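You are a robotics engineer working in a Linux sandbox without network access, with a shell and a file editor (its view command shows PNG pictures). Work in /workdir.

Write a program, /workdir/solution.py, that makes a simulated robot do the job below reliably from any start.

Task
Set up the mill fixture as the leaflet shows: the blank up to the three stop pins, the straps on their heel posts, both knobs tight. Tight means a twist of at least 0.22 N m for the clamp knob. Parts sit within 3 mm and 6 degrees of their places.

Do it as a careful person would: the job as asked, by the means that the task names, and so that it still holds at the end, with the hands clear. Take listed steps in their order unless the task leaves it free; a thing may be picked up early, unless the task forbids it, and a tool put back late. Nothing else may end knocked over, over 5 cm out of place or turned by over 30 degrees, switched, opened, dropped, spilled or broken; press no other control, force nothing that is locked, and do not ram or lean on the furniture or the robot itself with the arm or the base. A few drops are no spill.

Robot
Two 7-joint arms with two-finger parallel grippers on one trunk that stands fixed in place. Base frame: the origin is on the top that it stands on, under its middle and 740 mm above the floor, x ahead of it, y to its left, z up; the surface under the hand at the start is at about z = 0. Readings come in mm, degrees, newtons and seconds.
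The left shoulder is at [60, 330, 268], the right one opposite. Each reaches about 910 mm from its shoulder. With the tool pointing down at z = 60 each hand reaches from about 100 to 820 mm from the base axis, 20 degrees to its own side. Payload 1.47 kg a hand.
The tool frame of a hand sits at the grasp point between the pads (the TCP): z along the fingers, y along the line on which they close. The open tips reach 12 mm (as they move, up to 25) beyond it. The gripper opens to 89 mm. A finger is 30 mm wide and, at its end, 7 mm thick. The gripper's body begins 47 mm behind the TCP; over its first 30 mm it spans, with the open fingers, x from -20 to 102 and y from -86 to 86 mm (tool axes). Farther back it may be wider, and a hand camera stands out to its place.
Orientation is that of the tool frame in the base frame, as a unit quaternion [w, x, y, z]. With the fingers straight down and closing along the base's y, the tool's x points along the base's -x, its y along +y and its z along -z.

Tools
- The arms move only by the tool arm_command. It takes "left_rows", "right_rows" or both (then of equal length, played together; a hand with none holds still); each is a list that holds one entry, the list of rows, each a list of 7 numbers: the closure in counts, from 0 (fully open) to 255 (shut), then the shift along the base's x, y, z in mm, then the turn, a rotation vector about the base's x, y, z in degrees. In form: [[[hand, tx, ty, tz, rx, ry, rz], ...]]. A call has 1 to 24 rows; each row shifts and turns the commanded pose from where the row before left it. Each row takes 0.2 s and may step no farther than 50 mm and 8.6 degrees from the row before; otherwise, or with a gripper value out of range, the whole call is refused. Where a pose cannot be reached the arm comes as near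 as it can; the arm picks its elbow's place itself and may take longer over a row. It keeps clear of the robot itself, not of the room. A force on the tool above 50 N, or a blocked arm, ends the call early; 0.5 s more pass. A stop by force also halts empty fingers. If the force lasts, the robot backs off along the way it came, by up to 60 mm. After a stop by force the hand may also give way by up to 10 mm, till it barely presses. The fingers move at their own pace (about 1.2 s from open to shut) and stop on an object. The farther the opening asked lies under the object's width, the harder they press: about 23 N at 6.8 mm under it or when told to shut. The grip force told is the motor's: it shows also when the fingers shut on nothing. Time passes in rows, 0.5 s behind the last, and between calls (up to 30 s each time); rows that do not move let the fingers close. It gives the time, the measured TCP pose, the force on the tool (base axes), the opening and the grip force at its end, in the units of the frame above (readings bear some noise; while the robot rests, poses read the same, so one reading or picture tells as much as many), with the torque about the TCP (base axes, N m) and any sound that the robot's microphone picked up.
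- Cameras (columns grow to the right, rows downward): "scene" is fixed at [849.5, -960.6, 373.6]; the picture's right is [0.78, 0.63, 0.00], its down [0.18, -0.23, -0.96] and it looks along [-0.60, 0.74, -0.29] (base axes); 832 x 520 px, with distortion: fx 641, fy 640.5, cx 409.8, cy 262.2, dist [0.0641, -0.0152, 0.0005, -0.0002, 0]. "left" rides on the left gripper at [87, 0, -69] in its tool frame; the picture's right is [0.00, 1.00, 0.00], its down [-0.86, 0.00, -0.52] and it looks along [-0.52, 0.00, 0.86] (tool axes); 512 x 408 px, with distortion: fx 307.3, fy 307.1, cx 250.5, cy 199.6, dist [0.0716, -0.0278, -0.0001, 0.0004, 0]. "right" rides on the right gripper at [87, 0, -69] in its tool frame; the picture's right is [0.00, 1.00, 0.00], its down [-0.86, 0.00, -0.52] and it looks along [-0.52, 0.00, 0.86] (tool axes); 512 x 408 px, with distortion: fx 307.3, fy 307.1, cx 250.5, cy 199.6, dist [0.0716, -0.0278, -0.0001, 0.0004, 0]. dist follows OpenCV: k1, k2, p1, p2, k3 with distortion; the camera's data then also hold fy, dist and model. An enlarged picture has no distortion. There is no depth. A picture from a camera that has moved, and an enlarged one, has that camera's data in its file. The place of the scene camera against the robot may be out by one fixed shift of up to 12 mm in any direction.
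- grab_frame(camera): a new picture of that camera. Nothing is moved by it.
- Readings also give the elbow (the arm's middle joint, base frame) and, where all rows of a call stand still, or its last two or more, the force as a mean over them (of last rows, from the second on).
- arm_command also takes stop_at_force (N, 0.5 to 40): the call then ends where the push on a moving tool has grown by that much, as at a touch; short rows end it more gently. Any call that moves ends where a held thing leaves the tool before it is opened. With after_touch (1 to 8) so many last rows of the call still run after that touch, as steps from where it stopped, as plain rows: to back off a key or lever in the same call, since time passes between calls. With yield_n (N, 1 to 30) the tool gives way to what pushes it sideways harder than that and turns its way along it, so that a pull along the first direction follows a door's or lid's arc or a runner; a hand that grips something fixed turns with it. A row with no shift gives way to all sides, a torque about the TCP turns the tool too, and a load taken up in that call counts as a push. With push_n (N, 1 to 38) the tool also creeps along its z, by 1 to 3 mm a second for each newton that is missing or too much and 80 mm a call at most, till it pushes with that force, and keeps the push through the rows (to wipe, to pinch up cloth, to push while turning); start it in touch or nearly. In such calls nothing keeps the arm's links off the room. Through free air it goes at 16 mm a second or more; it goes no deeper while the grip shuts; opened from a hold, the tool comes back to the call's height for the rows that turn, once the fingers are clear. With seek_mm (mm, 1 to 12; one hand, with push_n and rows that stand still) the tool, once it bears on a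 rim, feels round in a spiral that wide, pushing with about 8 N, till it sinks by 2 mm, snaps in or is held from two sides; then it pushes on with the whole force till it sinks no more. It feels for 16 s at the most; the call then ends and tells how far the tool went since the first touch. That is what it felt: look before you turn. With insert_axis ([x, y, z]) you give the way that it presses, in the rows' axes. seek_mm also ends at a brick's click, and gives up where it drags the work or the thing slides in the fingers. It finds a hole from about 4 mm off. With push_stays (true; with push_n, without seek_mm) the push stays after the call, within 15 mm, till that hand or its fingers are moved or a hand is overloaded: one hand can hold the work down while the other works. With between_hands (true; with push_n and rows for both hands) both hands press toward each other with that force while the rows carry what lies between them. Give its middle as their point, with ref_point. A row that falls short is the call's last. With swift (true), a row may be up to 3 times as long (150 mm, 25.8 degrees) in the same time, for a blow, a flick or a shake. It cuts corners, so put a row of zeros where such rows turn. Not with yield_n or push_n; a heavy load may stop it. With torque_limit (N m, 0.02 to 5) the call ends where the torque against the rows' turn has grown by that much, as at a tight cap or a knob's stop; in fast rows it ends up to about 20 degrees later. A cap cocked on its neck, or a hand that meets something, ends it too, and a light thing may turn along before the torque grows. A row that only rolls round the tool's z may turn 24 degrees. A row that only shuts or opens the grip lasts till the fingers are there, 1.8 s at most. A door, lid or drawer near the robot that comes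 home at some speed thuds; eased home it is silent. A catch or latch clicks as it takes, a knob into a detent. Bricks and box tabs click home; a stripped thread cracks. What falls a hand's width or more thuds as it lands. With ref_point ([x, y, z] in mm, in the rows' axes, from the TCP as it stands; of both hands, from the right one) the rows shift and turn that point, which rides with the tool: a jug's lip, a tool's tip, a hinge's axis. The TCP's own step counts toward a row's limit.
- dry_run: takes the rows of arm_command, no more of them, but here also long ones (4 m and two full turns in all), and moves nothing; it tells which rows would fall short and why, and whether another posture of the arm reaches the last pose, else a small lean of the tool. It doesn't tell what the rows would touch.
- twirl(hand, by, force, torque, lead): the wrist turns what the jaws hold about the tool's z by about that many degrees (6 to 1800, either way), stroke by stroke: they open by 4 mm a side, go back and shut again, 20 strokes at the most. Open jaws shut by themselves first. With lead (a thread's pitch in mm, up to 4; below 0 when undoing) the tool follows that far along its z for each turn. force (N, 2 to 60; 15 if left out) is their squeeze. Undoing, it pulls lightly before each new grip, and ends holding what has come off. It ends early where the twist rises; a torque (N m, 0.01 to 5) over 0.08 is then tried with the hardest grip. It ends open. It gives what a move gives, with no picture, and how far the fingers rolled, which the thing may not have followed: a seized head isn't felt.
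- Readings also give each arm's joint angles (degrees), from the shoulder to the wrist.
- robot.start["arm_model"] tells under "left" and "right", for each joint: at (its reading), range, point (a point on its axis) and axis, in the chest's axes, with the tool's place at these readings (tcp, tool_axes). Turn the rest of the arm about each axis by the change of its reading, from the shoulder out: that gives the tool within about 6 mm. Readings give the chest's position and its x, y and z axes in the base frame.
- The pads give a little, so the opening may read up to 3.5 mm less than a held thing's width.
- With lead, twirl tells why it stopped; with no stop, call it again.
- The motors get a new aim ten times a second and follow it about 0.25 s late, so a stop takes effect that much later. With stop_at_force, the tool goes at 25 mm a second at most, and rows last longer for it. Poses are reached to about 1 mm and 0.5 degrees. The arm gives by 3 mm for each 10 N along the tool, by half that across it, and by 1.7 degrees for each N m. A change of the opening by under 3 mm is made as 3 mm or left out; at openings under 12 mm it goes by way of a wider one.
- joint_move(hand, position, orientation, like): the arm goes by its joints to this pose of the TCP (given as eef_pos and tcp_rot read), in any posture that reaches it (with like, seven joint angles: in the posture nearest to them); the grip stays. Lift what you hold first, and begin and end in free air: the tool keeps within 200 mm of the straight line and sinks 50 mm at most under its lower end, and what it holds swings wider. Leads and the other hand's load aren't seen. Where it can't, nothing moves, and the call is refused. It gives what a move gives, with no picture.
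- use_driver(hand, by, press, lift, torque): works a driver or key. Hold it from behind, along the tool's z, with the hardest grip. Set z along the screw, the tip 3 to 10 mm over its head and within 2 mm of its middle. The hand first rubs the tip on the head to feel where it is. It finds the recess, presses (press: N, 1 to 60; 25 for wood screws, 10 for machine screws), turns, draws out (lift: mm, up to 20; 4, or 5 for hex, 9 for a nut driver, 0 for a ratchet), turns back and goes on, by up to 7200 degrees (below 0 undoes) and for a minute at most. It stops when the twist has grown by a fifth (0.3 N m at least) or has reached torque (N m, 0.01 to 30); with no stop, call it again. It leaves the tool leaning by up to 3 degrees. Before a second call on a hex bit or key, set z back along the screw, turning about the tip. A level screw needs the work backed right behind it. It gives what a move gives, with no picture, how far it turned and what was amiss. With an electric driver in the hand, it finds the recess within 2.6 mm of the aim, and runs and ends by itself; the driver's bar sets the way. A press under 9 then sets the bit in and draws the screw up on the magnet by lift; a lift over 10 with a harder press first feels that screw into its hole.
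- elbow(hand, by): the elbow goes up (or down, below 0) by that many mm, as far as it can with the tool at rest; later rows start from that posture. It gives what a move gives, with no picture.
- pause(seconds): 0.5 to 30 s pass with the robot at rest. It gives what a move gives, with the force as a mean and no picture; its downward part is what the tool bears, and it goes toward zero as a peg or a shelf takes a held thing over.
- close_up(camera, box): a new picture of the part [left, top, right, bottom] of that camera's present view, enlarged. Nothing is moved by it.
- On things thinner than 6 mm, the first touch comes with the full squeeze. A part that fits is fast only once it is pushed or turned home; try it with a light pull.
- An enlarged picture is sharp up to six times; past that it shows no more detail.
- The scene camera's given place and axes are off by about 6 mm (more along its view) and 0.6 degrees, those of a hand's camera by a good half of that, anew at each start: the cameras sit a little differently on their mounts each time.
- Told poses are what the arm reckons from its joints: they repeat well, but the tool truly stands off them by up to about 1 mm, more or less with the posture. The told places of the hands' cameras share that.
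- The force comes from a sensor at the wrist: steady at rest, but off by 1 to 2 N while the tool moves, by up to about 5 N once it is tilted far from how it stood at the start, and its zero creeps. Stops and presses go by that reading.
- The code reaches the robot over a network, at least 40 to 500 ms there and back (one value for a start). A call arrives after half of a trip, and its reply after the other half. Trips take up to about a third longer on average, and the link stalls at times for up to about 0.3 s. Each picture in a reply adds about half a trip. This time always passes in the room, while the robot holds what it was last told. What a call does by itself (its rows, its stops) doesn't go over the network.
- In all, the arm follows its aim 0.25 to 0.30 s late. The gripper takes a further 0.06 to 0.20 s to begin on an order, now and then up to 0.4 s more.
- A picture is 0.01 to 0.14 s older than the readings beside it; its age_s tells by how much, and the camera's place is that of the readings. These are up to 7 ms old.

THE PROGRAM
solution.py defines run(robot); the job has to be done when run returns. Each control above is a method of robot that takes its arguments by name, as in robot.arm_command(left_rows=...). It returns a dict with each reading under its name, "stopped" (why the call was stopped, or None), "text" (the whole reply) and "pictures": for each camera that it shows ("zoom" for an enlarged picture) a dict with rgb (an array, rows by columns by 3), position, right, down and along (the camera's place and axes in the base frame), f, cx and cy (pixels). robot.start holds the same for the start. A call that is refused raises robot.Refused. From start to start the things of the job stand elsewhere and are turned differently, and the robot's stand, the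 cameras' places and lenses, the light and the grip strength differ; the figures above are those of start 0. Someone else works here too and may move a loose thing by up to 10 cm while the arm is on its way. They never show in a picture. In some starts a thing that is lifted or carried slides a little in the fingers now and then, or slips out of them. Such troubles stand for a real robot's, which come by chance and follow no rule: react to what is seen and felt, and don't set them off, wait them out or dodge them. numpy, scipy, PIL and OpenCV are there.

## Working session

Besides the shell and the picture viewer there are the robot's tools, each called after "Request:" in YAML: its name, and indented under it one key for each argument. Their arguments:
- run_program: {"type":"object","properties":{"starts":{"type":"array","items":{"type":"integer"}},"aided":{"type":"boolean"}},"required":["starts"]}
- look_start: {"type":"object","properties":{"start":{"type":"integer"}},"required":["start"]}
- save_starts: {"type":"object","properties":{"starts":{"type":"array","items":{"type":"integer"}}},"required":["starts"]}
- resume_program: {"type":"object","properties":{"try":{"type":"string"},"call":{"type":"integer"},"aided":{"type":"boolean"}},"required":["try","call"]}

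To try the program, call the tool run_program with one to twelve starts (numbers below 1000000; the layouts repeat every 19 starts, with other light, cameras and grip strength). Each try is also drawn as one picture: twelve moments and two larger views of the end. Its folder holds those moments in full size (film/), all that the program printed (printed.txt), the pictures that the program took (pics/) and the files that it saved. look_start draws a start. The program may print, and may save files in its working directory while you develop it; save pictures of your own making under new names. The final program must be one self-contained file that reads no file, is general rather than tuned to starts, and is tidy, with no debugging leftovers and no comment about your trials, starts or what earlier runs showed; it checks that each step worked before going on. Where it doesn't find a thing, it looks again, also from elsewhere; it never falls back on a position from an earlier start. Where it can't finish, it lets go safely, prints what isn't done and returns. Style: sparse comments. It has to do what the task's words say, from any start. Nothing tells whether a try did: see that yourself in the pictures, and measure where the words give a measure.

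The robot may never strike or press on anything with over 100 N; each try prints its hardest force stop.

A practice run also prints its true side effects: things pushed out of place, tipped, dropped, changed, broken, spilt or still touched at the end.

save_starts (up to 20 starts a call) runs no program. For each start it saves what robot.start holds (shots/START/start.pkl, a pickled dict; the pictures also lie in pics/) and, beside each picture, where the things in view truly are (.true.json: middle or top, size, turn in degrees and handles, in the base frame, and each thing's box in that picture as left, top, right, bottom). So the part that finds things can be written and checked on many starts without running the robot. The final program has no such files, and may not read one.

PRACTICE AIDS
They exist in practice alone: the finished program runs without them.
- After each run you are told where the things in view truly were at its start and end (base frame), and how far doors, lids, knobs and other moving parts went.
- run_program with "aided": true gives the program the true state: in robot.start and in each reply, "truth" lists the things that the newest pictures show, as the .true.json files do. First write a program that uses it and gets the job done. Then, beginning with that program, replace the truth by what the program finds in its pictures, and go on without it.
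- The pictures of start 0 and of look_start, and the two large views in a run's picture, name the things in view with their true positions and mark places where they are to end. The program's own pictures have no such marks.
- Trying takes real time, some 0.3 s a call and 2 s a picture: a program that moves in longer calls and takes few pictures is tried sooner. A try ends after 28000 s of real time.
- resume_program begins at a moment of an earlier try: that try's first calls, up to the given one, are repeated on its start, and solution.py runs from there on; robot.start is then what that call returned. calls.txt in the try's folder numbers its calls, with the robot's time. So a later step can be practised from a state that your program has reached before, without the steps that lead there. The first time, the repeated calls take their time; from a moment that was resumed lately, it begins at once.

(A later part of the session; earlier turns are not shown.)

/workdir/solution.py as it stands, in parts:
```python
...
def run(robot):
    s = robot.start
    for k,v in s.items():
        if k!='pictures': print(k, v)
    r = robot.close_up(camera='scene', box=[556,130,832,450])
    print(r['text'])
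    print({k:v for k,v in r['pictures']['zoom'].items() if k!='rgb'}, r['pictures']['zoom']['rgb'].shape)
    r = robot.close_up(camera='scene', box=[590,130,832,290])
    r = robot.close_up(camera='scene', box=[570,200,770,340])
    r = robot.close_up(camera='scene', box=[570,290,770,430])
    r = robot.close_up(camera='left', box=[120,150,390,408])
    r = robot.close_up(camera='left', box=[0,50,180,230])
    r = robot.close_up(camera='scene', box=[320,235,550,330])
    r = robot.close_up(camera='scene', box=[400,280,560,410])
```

View /workdir/runs/002_start0/pics/002_zoom.png

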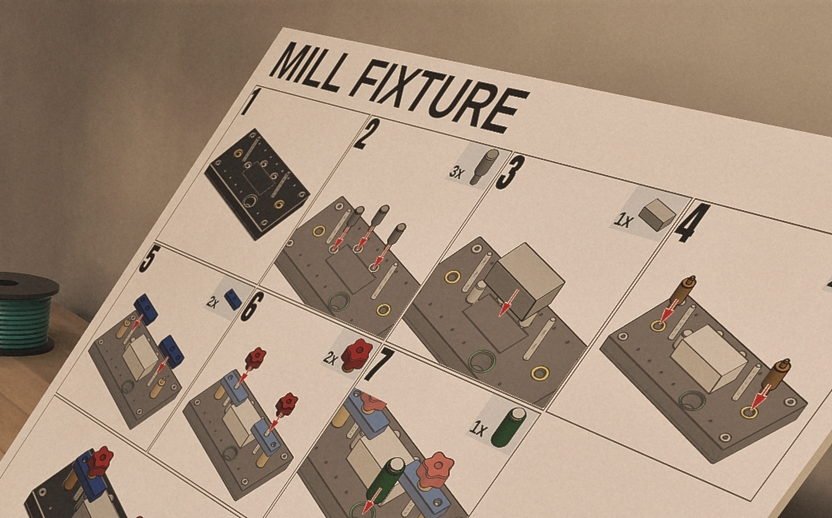

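View /workdir/runs/002_start0/pics/003_zoom.png

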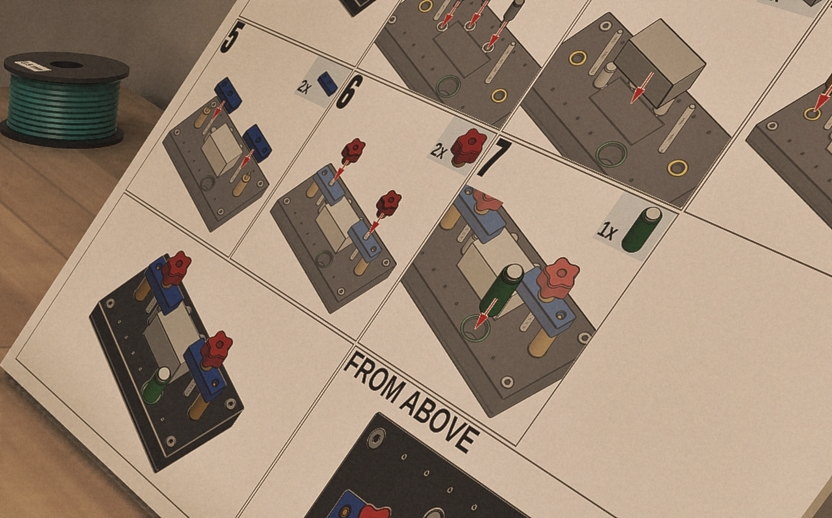

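View /workdir/runs/002_start0/pics/005_zoom.png

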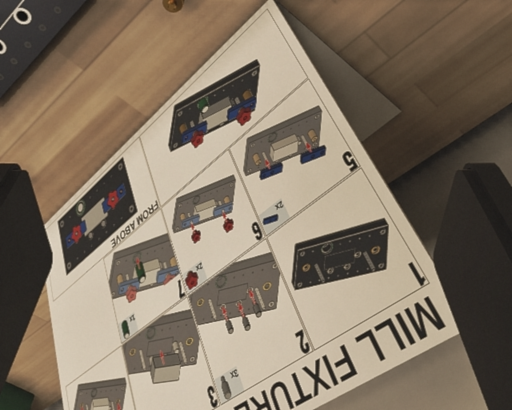

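View /workdir/runs/002_start0/pics/006_zoom.png

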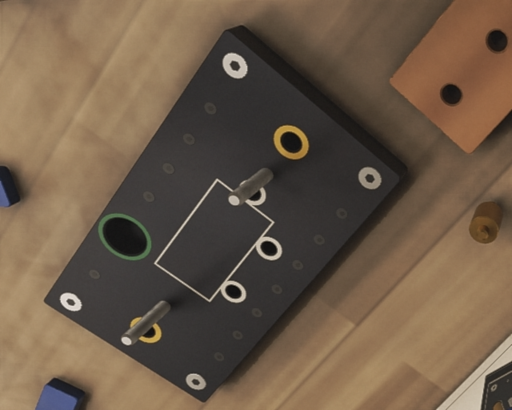

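View /workdir/runs/002_start0/pics/007_zoom.png

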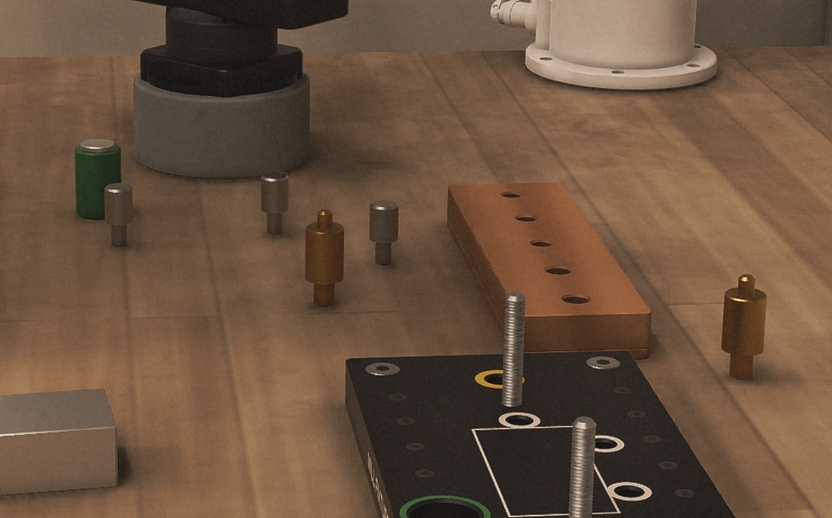

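View /workdir/runs/002_start0/pics/008_zoom.png

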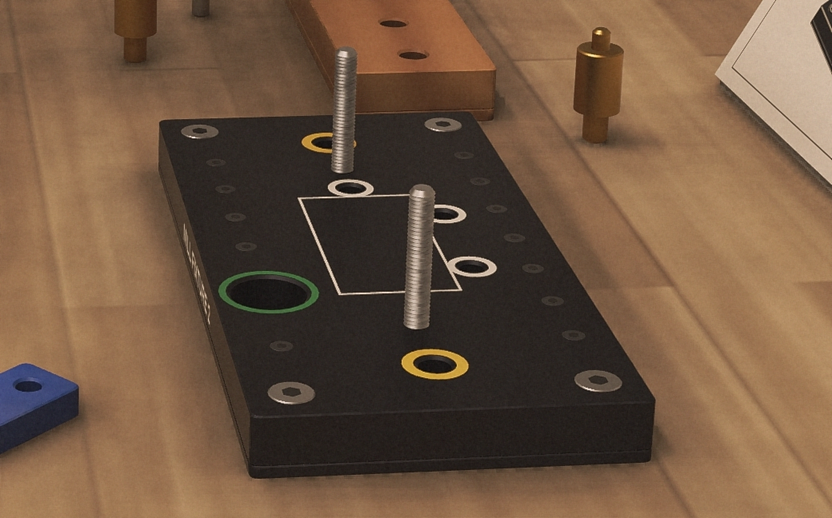

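```bash
cd /workdir; mkdir -p tmp; cat > tmp/ov.py <<'E'
import pickle, json, numpy as np, cv2
ims=[]
for i in range(19):
    s=pickle.load(open(f'shots/{i}/start.pkl','rb'))
    im=s['pictures']['scene']['rgb'][:,:,::-1].copy()
    cv2.putText(im,str(i),(10,40),0,1.3,(0,0,255),3)
    ims.append(im)
    print('----',i, s['left_eef_pos'], s['right_eef_pos'], s['pictures']['scene']['position'], s['chest position'], s['pictures']['scene']['rgb'].shape, s['pictures']['left']['rgb'].shape)
    seen={}
    for c in ('scene','left','right'):
        for t in json.load(open(f'shots/{i}/pics/000_{c}.true.json'))['things']:
            seen[(t['name'],tuple(t['centre']))]=t
    for k,t in sorted(seen.items()): print('  ',t['name'],t['centre'],t['size'],t['yaw'],t['tilt'])
ims.append(ims[0]*0)
for k in range(5):
    a=ims[4*k:4*k+4]
    cv2.imwrite(f'tmp/ov{k}.png',np.vstack([np.hstack(a[:2]),np.hstack(a[2:])]))
E
python3 tmp/ov.py
```

```text
---- 0 [316.7, -49.2, 372.8] [387.8, -536.4, 373.4] [ 849.5 -960.6  373.6] [0.1, -0.1, 268.1] (520, 832, 3) (408, 512, 3)
   aluminium blank [236.0, -390.0, 13.0] [80.0, 40.0, 25.0] 51.0 0
   clamp knob [507.0, -516.0, 12.0] [35.0, 36.0, 23.0] -124.0 0
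   clamp knob [638.0, -334.0, 12.0] [35.0, 36.0, 23.0] 65.0 0
   fixture leaflet [627.0, -99.0, 133.0] [420.0, 193.0, 265.0] -43.0 0
   heel post [205.0, -159.0, 23.0] [18.0, 18.0, 46.0] -27.0 0
   heel post [400.0, -114.0, 23.0] [18.0, 18.0, 46.0] -160.0 0
   height puck [25.0, -126.0, 19.0] [24.0, 24.0, 38.0] -139.0 0
   pin rack [267.0, -72.0, 11.0] [200.0, 60.0, 22.0] -45.0 0
   stop pin [71.0, -158.0, 16.0] [14.0, 14.0, 31.0] 76.0 0
   stop pin [117.0, -92.0, 16.0] [14.0, 14.0, 31.0] -146.0 0
   stop pin [189.0, -94.0, 16.0] [14.0, 14.0, 31.0] -154.0 0
   strap clamp [381.0, -455.0, 5.0] [72.0, 24.0, 10.0] 87.0 0
   strap clamp [568.0, -464.0, 5.0] [72.0, 24.0, 10.0] -36.0 0
---- 1 [332.0, 322.1, 351.2] [505.3, -17.1, 289.2] [ 611.4 1113.8  968.2] [-0.1, 0.0, 268.0] (520, 832, 3) (408, 512, 3)
   aluminium blank [679.0, 273.0, 13.0] [80.0, 40.0, 25.0] -65.0 0
   clamp knob [88.0, -87.0, 12.0] [35.0, 36.0, 23.0] -107.0 0
   clamp knob [175.0, 43.0, 12.0] [35.0, 36.0, 23.0] -74.0 0
   fixture leaflet [513.0, -23.0, 133.0] [420.0, 193.0, 265.0] -133.0 0
   heel post [530.0, 231.0, 23.0] [18.0, 18.0, 46.0] -37.0 0
   heel post [598.0, 514.0, 23.0] [18.0, 18.0, 46.0] 149.0 0
   height puck [566.0, 253.0, 19.0] [24.0, 24.0, 38.0] 103.0 0
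   pin rack [564.0, 369.0, 11.0] [200.0, 60.0, 22.0] -135.0 0
   stop pin [352.0, 547.0, 16.0] [14.0, 14.0, 31.0] -52.0 0
   stop pin [651.0, 370.0, 16.0] [14.0, 14.0, 31.0] 120.0 0
   stop pin [677.0, 387.0, 16.0] [14.0, 14.0, 31.0] -129.0 0
   strap clamp [76.0, 92.0, 5.0] [72.0, 24.0, 10.0] -133.0 0
   strap clamp [379.0, 78.0, 5.0] [72.0, 24.0, 10.0] 20.0 0
---- 2 [361.0, 414.3, 327.1] [462.2, 18.7, 285.1] [ 539.1 1068.4 1136.8] [-0.0, 0.3, 267.9] (520, 832, 3) (408, 512, 3)
   aluminium blank [708.0, 358.0, 13.0] [80.0, 40.0, 25.0] 16.0 0
   clamp knob [167.0, 5.0, 12.0] [35.0, 36.0, 23.0] 22.0 0
   fixture leaflet [605.0, 36.0, 133.0] [420.0, 193.0, 265.0] -134.0 0
   heel post [251.0, 359.0, 23.0] [18.0, 18.0, 46.0] -6.0 0
   heel post [369.0, 54.0, 23.0] [18.0, 18.0, 46.0] 128.0 0
   height puck [583.0, 544.0, 19.0] [24.0, 24.0, 38.0] -126.0 0
   pin rack [567.0, 352.0, 11.0] [200.0, 60.0, 22.0] -137.0 0
   stop pin [493.0, 562.0, 16.0] [14.0, 14.0, 31.0] 123.0 0
   stop pin [537.0, 323.0, 25.0] [14.0, 14.0, 31.0] -103.0 0
   stop pin [597.0, 465.0, 16.0] [14.0, 14.0, 31.0] 173.0 0
   strap clamp [78.0, 64.0, 5.0] [72.0, 24.0, 10.0] -147.0 0
   strap clamp [472.0, 130.0, 5.0] [72.0, 24.0, 10.0] -26.0 0
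---- 3 [344.4, 519.8, 358.7] [462.3, 19.5, 290.4] [ 387.5 1151.2  692.7] [0.0, -0.1, 268.0] (520, 832, 3) (408, 512, 3)
   aluminium blank [751.0, 501.0, 13.0] [80.0, 40.0, 25.0] -70.0 0
   clamp knob [192.0, 128.0, 12.0] [35.0, 36.0, 23.0] 43.0 0
   clamp knob [482.0, 390.0, 12.0] [35.0, 36.0, 23.0] 47.0 0
   fixture leaflet [531.0, -2.0, 133.0] [420.0, 193.0, 265.0] -127.0 0
   heel post [699.0, 266.0, 23.0] [18.0, 18.0, 46.0] 154.0 0
   heel post [725.0, 594.0, 23.0] [18.0, 18.0, 46.0] -81.0 0
   height puck [536.0, 434.0, 19.0] [24.0, 24.0, 38.0] -16.0 0
   stop pin [388.0, 466.0, 16.0] [14.0, 14.0, 31.0] -43.0 0
   stop pin [446.0, 494.0, 16.0] [14.0, 14.0, 31.0] 123.0 0
   stop pin [500.0, 360.0, 7.0] [14.0, 14.0, 31.0] 137.0 90
   strap clamp [233.0, -65.0, 5.0] [72.0, 24.0, 10.0] 52.0 0
   strap clamp [345.0, 359.0, 5.0] [72.0, 24.0, 10.0] 45.0 0
---- 4 [404.8, 508.2, 356.3] [462.6, -1.2, 349.7] [630.5 978.3 773.5] [0.1, 0.0, 268.0] (520, 832, 3) (408, 512, 3)
   aluminium blank [466.0, 571.0, 13.0] [80.0, 40.0, 25.0] -81.0 0
   clamp knob [194.0, 119.0, 12.0] [35.0, 36.0, 23.0] 132.0 0
   clamp knob [306.0, 10.0, 12.0] [35.0, 36.0, 23.0] -94.0 0
   fixture leaflet [512.0, -36.0, 133.0] [420.0, 193.0, 265.0] -133.0 0
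   heel post [336.0, 78.0, 23.0] [18.0, 18.0, 46.0] -21.0 0
   heel post [510.0, 146.0, 23.0] [18.0, 18.0, 46.0] 44.0 0
   height puck [296.0, 270.0, 19.0] [24.0, 24.0, 38.0] -165.0 0
   pin rack [635.0, 369.0, 11.0] [200.0, 60.0, 22.0] -135.0 0
   stop pin [452.0, 110.0, 16.0] [14.0, 14.0, 31.0] 0.0 0
   stop pin [635.0, 247.0, 16.0] [14.0, 14.0, 31.0] 8.0 0
   stop pin [808.0, 432.0, 16.0] [14.0, 14.0, 31.0] 8.0 0
   strap clamp [83.0, 92.0, 5.0] [72.0, 24.0, 10.0] -10.0 0
   strap clamp [243.0, 53.0, 5.0] [72.0, 24.0, 10.0] -135.0 0
---- 5 [462.6, 13.0, 275.3] [378.7, -429.3, 308.7] [ 682.3 -818.2  726. ] [0.1, 0.0, 267.8] (520, 832, 3) (408, 512, 3)
   aluminium blank [359.0, -359.0, 13.0] [80.0, 40.0, 25.0] 85.0 0
   clamp knob [412.0, -100.0, 12.0] [35.0, 36.0, 23.0] 115.0 0
   clamp knob [508.0, -519.0, 12.0] [35.0, 36.0, 23.0] 40.0 0
   fixture leaflet [625.0, -4.0, 133.0] [420.0, 193.0, 265.0] -46.0 0
   heel post [311.0, 88.0, 23.0] [18.0, 18.0, 46.0] -161.0 0
   heel post [537.0, -103.0, 23.0] [18.0, 18.0, 46.0] -53.0 0
   height puck [462.0, -72.0, 19.0] [24.0, 24.0, 38.0] -30.0 0
   pin rack [267.0, -1.0, 11.0] [200.0, 60.0, 22.0] -45.0 0
   stop pin [188.0, -103.0, 16.0] [14.0, 14.0, 31.0] 115.0 0
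   stop pin [241.0, -67.0, 16.0] [14.0, 14.0, 31.0] 172.0 0
   stop pin [421.0, -4.0, 16.0] [14.0, 14.0, 31.0] 160.0 0
   strap clamp [606.0, -201.0, 5.0] [72.0, 24.0, 10.0] -28.0 0
   strap clamp [643.0, -289.0, 5.0] [72.0, 24.0, 10.0] -119.0 0
---- 6 [371.4, 433.4, 356.8] [462.3, 25.0, 314.4] [ 745.8 1030.7  357.7] [0.1, 0.1, 268.0] (520, 832, 3) (408, 512, 3)
   aluminium blank [242.0, 476.0, 13.0] [80.0, 40.0, 25.0] 2.0 0
   clamp knob [90.0, -36.0, 12.0] [35.0, 36.0, 23.0] -159.0 0
   clamp knob [229.0, 321.0, 12.0] [35.0, 36.0, 23.0] 122.0 0
   fixture leaflet [461.0, 54.0, 133.0] [420.0, 193.0, 265.0] -137.0 0
   heel post [335.0, 559.0, 23.0] [18.0, 18.0, 46.0] 120.0 0
   heel post [505.0, 482.0, 23.0] [18.0, 18.0, 46.0] -115.0 0
   height puck [697.0, 388.0, 19.0] [24.0, 24.0, 38.0] -83.0 0
   pin rack [564.0, 369.0, 11.0] [200.0, 60.0, 22.0] -135.0 0
   stop pin [477.0, 517.0, 16.0] [14.0, 14.0, 31.0] 21.0 0
   stop pin [537.0, 433.0, 16.0] [14.0, 14.0, 31.0] -74.0 0
   stop pin [610.0, 244.0, 16.0] [14.0, 14.0, 31.0] 158.0 0
   strap clamp [139.0, -140.0, 5.0] [72.0, 24.0, 10.0] 169.0 0
   strap clamp [186.0, 93.0, 5.0] [72.0, 24.0, 10.0] 129.0 0
---- 7 [337.5, 444.1, 351.0] [462.9, 7.3, 344.3] [-51.2  34.3 928.2] [0.0, -0.3, 268.0] (520, 832, 3) (408, 512, 3)
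   aluminium blank [718.0, 577.0, 13.0] [80.0, 40.0, 25.0] -37.0 0
   clamp knob [163.0, -26.0, 12.0] [35.0, 36.0, 23.0] -56.0 0
   clamp knob [191.0, 42.0, 12.0] [35.0, 36.0, 23.0] -103.0 0
   fixture leaflet [534.0, -23.0, 133.0] [420.0, 193.0, 265.0] -129.0 0
   heel post [583.0, 442.0, 23.0] [18.0, 18.0, 46.0] 15.0 0
   heel post [681.0, 386.0, 9.0] [18.0, 18.0, 46.0] -135.0 90
   height puck [711.0, 436.0, 19.0] [24.0, 24.0, 38.0] 13.0 0
   stop pin [317.0, 285.0, 16.0] [14.0, 14.0, 31.0] 93.0 0
   stop pin [464.0, 362.0, 16.0] [14.0, 14.0, 31.0] -142.0 0
   stop pin [561.0, 239.0, 7.0] [14.0, 14.0, 31.0] 49.0 90
   strap clamp [233.0, 275.0, 5.0] [72.0, 24.0, 10.0] 83.0 0
   strap clamp [294.0, 34.0, 5.0] [72.0, 24.0, 10.0] -111.0 0
---- 8 [383.3, 473.3, 306.6] [462.5, 15.4, 280.0] [704.6 971.  740.8] [0.1, 0.1, 267.9] (520, 832, 3) (408, 512, 3)
   aluminium blank [554.0, 429.0, 13.0] [80.0, 40.0, 25.0] 173.0 0
   clamp knob [190.0, 269.0, 12.0] [35.0, 36.0, 23.0] -7.0 0
   clamp knob [244.0, 114.0, 12.0] [35.0, 36.0, 23.0] -134.0 0
   fixture leaflet [568.0, -30.0, 133.0] [420.0, 193.0, 265.0] -135.0 0
   heel post [709.0, 552.0, 23.0] [18.0, 18.0, 46.0] -12.0 0
   heel post [710.0, 336.0, 23.0] [18.0, 18.0, 46.0] 62.0 0
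   height puck [475.0, 537.0, 19.0] [24.0, 24.0, 38.0] 137.0 0
   pin rack [635.0, 369.0, 11.0] [200.0, 60.0, 22.0] -135.0 0
   stop pin [392.0, 337.0, 16.0] [14.0, 14.0, 31.0] 157.0 0
   stop pin [453.0, 66.0, 16.0] [14.0, 14.0, 31.0] -95.0 0
   stop pin [636.0, 221.0, 16.0] [14.0, 14.0, 31.0] 155.0 0
   strap clamp [151.0, -104.0, 5.0] [72.0, 24.0, 10.0] -12.0 0
   strap clamp [349.0, 16.0, 5.0] [72.0, 24.0, 10.0] -58.0 0
---- 9 [377.6, 517.6, 304.9] [319.8, 24.4, 372.5] [431.5 965.5 632.5] [-0.0, 0.0, 268.1] (520, 832, 3) (408, 512, 3)
   aluminium blank [416.0, 39.0, 13.0] [80.0, 40.0, 25.0] 12.0 0
   clamp knob [54.0, -108.0, 12.0] [35.0, 36.0, 23.0] 21.0 0
   clamp knob [190.0, -80.0, 12.0] [35.0, 36.0, 23.0] 114.0 0
   fixture leaflet [591.0, -47.0, 133.0] [420.0, 193.0, 265.0] -129.0 0
   heel post [317.0, 361.0, 23.0] [18.0, 18.0, 46.0] 125.0 0
   heel post [454.0, 110.0, 23.0] [18.0, 18.0, 46.0] -87.0 0
   height puck [367.0, 387.0, 19.0] [24.0, 24.0, 38.0] -73.0 0
   pin rack [564.0, 298.0, 11.0] [200.0, 60.0, 22.0] -135.0 0
   stop pin [477.0, 442.0, 16.0] [14.0, 14.0, 31.0] -174.0 0
   stop pin [495.0, 358.0, 16.0] [14.0, 14.0, 31.0] 68.0 0
   stop pin [684.0, 296.0, 16.0] [14.0, 14.0, 31.0] -120.0 0
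   strap clamp [131.0, 29.0, 5.0] [72.0, 24.0, 10.0] 104.0 0
   strap clamp [276.0, 251.0, 5.0] [72.0, 24.0, 10.0] 173.0 0
---- 10 [389.9, 426.0, 353.8] [461.2, 28.7, 326.9] [-328.1 -180.2  764. ] [0.0, -0.2, 267.9] (520, 832, 3) (408, 512, 3)
   aluminium blank [429.0, 325.0, 13.0] [80.0, 40.0, 25.0] -146.0 0
   clamp knob [112.0, -43.0, 12.0] [35.0, 36.0, 23.0] -178.0 0
   clamp knob [187.0, -79.0, 12.0] [35.0, 36.0, 23.0] 20.0 0
   fixture leaflet [567.0, -57.0, 133.0] [420.0, 193.0, 265.0] -136.0 0
   heel post [174.0, 79.0, 23.0] [18.0, 18.0, 46.0] -116.0 0
   heel post [588.0, 407.0, 23.0] [18.0, 18.0, 46.0] 34.0 0
   height puck [223.0, 173.0, 19.0] [24.0, 24.0, 38.0] 28.0 0
   pin rack [494.0, 228.0, 11.0] [200.0, 60.0, 22.0] -135.0 0
   stop pin [195.0, 313.0, 16.0] [14.0, 14.0, 31.0] -73.0 0
   stop pin [369.0, -14.0, 16.0] [14.0, 14.0, 31.0] -145.0 0
   strap clamp [66.0, 175.0, 5.0] [72.0, 24.0, 10.0] -100.0 0
   strap clamp [85.0, -146.0, 5.0] [72.0, 24.0, 10.0] -152.0 0
---- 11 [433.8, 450.8, 326.7] [462.1, 26.5, 343.6] [-660.3 -300.   765.9] [0.1, 0.1, 268.0] (520, 832, 3) (408, 512, 3)
   aluminium blank [339.0, 295.0, 13.0] [80.0, 40.0, 25.0] 33.0 0
   clamp knob [117.0, 97.0, 12.0] [35.0, 36.0, 23.0] 125.0 0
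   clamp knob [346.0, -42.0, 12.0] [35.0, 36.0, 23.0] -24.0 0
   fixture leaflet [520.0, -80.0, 133.0] [420.0, 193.0, 265.0] -131.0 0
   heel post [366.0, 29.0, 23.0] [18.0, 18.0, 46.0] -109.0 0
   heel post [484.0, 394.0, 23.0] [18.0, 18.0, 46.0] 58.0 0
   height puck [358.0, 387.0, 19.0] [24.0, 24.0, 38.0] -12.0 0
   pin rack [494.0, 228.0, 11.0] [200.0, 60.0, 22.0] -135.0 0
   stop pin [398.0, 345.0, 16.0] [14.0, 14.0, 31.0] 45.0 0
   stop pin [411.0, 130.0, 16.0] [14.0, 14.0, 31.0] -68.0 0
   stop pin [490.0, 154.0, 16.0] [14.0, 14.0, 31.0] 159.0 0
   strap clamp [51.0, -55.0, 5.0] [72.0, 24.0, 10.0] 50.0 0
   strap clamp [121.0, -2.0, 5.0] [72.0, 24.0, 10.0] -74.0 0
---- 12 [348.4, 304.6, 341.1] [461.8, 27.7, 345.7] [431.4 962.8 686.9] [0.1, -0.0, 268.1] (520, 832, 3) (408, 512, 3)
   aluminium blank [575.0, 484.0, 13.0] [80.0, 40.0, 25.0] -10.0 0
   clamp knob [148.0, 79.0, 12.0] [35.0, 36.0, 23.0] 149.0 0
   clamp knob [244.0, 294.0, 12.0] [35.0, 36.0, 23.0] 128.0 0
   fixture leaflet [556.0, -82.0, 133.0] [420.0, 193.0, 265.0] -130.0 0
   heel post [315.0, 371.0, 23.0] [18.0, 18.0, 46.0] -118.0 0
   heel post [685.0, 163.0, 23.0] [18.0, 18.0, 46.0] -174.0 0
   height puck [459.0, 299.0, 19.0] [24.0, 24.0, 38.0] -120.0 0
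   pin rack [564.0, 298.0, 11.0] [200.0, 60.0, 22.0] -135.0 0
   stop pin [345.0, 304.0, 16.0] [14.0, 14.0, 31.0] 24.0 0
   stop pin [402.0, 22.0, 16.0] [14.0, 14.0, 31.0] 84.0 0
   stop pin [548.0, 188.0, 16.0] [14.0, 14.0, 31.0] 142.0 0
   strap clamp [172.0, -192.0, 5.0] [72.0, 24.0, 10.0] -176.0 0
   strap clamp [194.0, -89.0, 5.0] [72.0, 24.0, 10.0] 29.0 0
---- 13 [376.8, 419.2, 310.2] [463.0, -1.4, 279.1] [-23.3 758.6 756.4] [0.1, -0.2, 268.0] (520, 832, 3) (408, 512, 3)
   aluminium blank [347.0, 89.0, 13.0] [80.0, 40.0, 25.0] -132.0 0
   clamp knob [329.0, -174.0, 12.0] [35.0, 36.0, 23.0] -107.0 0
   fixture leaflet [517.0, 148.0, 133.0] [420.0, 193.0, 265.0] -90.0 0
   heel post [191.0, 376.0, 23.0] [18.0, 18.0, 46.0] -170.0 0
   height puck [178.0, 229.0, 19.0] [24.0, 24.0, 38.0] 44.0 0
   pin rack [288.0, 310.0, 11.0] [200.0, 60.0, 22.0] -90.0 0
   reel of wire [598.0, 670.0, 22.0] [75.0, 75.0, 44.0] -80.0 0
   stop pin [163.0, 458.0, 16.0] [14.0, 14.0, 31.0] -123.0 0
   stop pin [360.0, 264.0, 16.0] [14.0, 14.0, 31.0] -162.0 0
   strap clamp [315.0, -334.0, 5.0] [72.0, 24.0, 10.0] -53.0 0
---- 14 [462.9, 18.9, 306.6] [378.7, -407.6, 346.4] [-464.2  246.6  618.8] [0.2, -0.0, 267.9] (520, 832, 3) (408, 512, 3)
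   aluminium blank [-125.0, 21.0, 13.0] [80.0, 40.0, 25.0] 0.0 0
   clamp knob [246.0, -374.0, 12.0] [35.0, 36.0, 23.0] -96.0 0
   clamp knob [433.0, -138.0, 12.0] [35.0, 36.0, 23.0] 101.0 0
   fixture leaflet [536.0, -1.0, 133.0] [420.0, 193.0, 265.0] -48.0 0
   heel post [218.0, -251.0, 23.0] [18.0, 18.0, 46.0] 144.0 0
   heel post [320.0, -38.0, 23.0] [18.0, 18.0, 46.0] -17.0 0
   height puck [156.0, 165.0, 19.0] [24.0, 24.0, 38.0] 95.0 0
   stop pin [118.0, -107.0, 16.0] [14.0, 14.0, 31.0] 30.0 0
   stop pin [132.0, 219.0, 16.0] [14.0, 14.0, 31.0] 75.0 0
   stop pin [293.0, 31.0, 16.0] [14.0, 14.0, 31.0] -164.0 0
   strap clamp [404.0, -366.0, 5.0] [72.0, 24.0, 10.0] 4.0 0
   strap clamp [636.0, -308.0, 5.0] [72.0, 24.0, 10.0] 34.0 0
---- 15 [335.3, 415.7, 351.0] [459.0, 58.3, 264.4] [-454.5 -339.9  637.7] [-0.1, 0.0, 268.0] (520, 832, 3) (408, 512, 3)
   aluminium blank [114.0, 464.0, 13.0] [80.0, 40.0, 25.0] 40.0 0
   clamp knob [344.0, 93.0, 12.0] [35.0, 36.0, 23.0] -12.0 0
   fixture leaflet [534.0, 115.0, 133.0] [420.0, 193.0, 265.0] -91.0 0
   heel post [317.0, 601.0, 23.0] [18.0, 18.0, 46.0] -91.0 0
   heel post [416.0, 494.0, 23.0] [18.0, 18.0, 46.0] 164.0 0
   height puck [407.0, 181.0, 19.0] [24.0, 24.0, 38.0] 96.0 0
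   pin rack [288.0, 410.0, 11.0] [200.0, 60.0, 22.0] -90.0 0
   stop pin [103.0, 202.0, 16.0] [14.0, 14.0, 31.0] -167.0 0
   stop pin [335.0, 164.0, 16.0] [14.0, 14.0, 31.0] 92.0 0
   stop pin [363.0, 261.0, 16.0] [14.0, 14.0, 31.0] -166.0 0
   strap clamp [42.0, 122.0, 5.0] [72.0, 24.0, 10.0] -16.0 0
   strap clamp [113.0, -167.0, 5.0] [72.0, 24.0, 10.0] 99.0 0
---- 16 [395.1, 504.0, 275.1] [461.9, 30.8, 273.8] [ -7.  -53.5 827.1] [0.0, 0.1, 267.9] (520, 832, 3) (408, 512, 3)
   aluminium blank [527.0, 180.0, 13.0] [80.0, 40.0, 25.0] 77.0 0
   clamp knob [233.0, 23.0, 12.0] [35.0, 36.0, 23.0] 65.0 0
   clamp knob [385.0, 351.0, 12.0] [35.0, 36.0, 23.0] -92.0 0
   fixture leaflet [654.0, 38.0, 133.0] [420.0, 193.0, 265.0] -126.0 0
   heel post [385.0, 42.0, 23.0] [18.0, 18.0, 46.0] -64.0 0
   heel post [535.0, 355.0, 23.0] [18.0, 18.0, 46.0] 25.0 0
   height puck [713.0, 487.0, 19.0] [24.0, 24.0, 38.0] -86.0 0
   pin rack [635.0, 369.0, 11.0] [200.0, 60.0, 22.0] -135.0 0
   stop pin [480.0, 442.0, 16.0] [14.0, 14.0, 31.0] 38.0 0
   stop pin [660.0, 597.0, 16.0] [14.0, 14.0, 31.0] -13.0 0
   stop pin [701.0, 331.0, 16.0] [14.0, 14.0, 31.0] -7.0 0
   strap clamp [156.0, 150.0, 5.0] [72.0, 24.0, 10.0] -50.0 0
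   strap clamp [192.0, 220.0, 5.0] [72.0, 24.0, 10.0] -57.0 0
---- 17 [356.5, 413.9, 331.0] [461.8, -26.9, 284.5] [416.8 976.  682.5] [-0.0, 0.2, 268.1] (520, 832, 3) (408, 512, 3)
   aluminium blank [219.0, 271.0, 13.0] [80.0, 40.0, 25.0] -131.0 0
   clamp knob [133.0, 104.0, 12.0] [35.0, 36.0, 23.0] -44.0 0
   clamp knob [137.0, -197.0, 12.0] [35.0, 36.0, 23.0] 66.0 0
   fixture leaflet [546.0, -61.0, 133.0] [420.0, 193.0, 265.0] -126.0 0
   heel post [375.0, 241.0, 23.0] [18.0, 18.0, 46.0] 153.0 0
   heel post [632.0, 298.0, 23.0] [18.0, 18.0, 46.0] 158.0 0
   height puck [568.0, 213.0, 19.0] [24.0, 24.0, 38.0] 126.0 0
   pin rack [494.0, 228.0, 11.0] [200.0, 60.0, 22.0] -135.0 0
   stop pin [220.0, 202.0, 16.0] [14.0, 14.0, 31.0] -4.0 0
   stop pin [436.0, 513.0, 16.0] [14.0, 14.0, 31.0] 158.0 0
   stop pin [624.0, 351.0, 16.0] [14.0, 14.0, 31.0] -47.0 0
   strap clamp [137.0, -112.0, 5.0] [72.0, 24.0, 10.0] 30.0 0
   strap clamp [148.0, -271.0, 5.0] [72.0, 24.0, 10.0] 43.0 0
---- 18 [358.0, 396.7, 325.0] [462.5, 17.3, 338.7] [ 370.3 1023.8 1214.4] [0.0, -0.1, 267.9] (520, 832, 3) (408, 512, 3)
   aluminium blank [724.0, 319.0, 13.0] [80.0, 40.0, 25.0] 82.0 0
   clamp knob [248.0, 296.0, 12.0] [35.0, 36.0, 23.0] 53.0 0
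   clamp knob [423.0, 63.0, 12.0] [35.0, 36.0, 23.0] 63.0 0
   fixture leaflet [522.0, -105.0, 133.0] [420.0, 193.0, 265.0] -128.0 0
   heel post [463.0, 97.0, 23.0] [18.0, 18.0, 46.0] 160.0 0
   heel post [495.0, 173.0, 23.0] [18.0, 18.0, 46.0] 16.0 0
   height puck [280.0, 216.0, 19.0] [24.0, 24.0, 38.0] 111.0 0
   pin rack [564.0, 298.0, 11.0] [200.0, 60.0, 22.0] -135.0 0
   stop pin [501.0, 406.0, 16.0] [14.0, 14.0, 31.0] 42.0 0
   stop pin [512.0, 505.0, 16.0] [14.0, 14.0, 31.0] 123.0 0
   stop pin [689.0, 431.0, 16.0] [14.0, 14.0, 31.0] 95.0 0
   strap clamp [222.0, 22.0, 5.0] [72.0, 24.0, 10.0] -15.0 0
```

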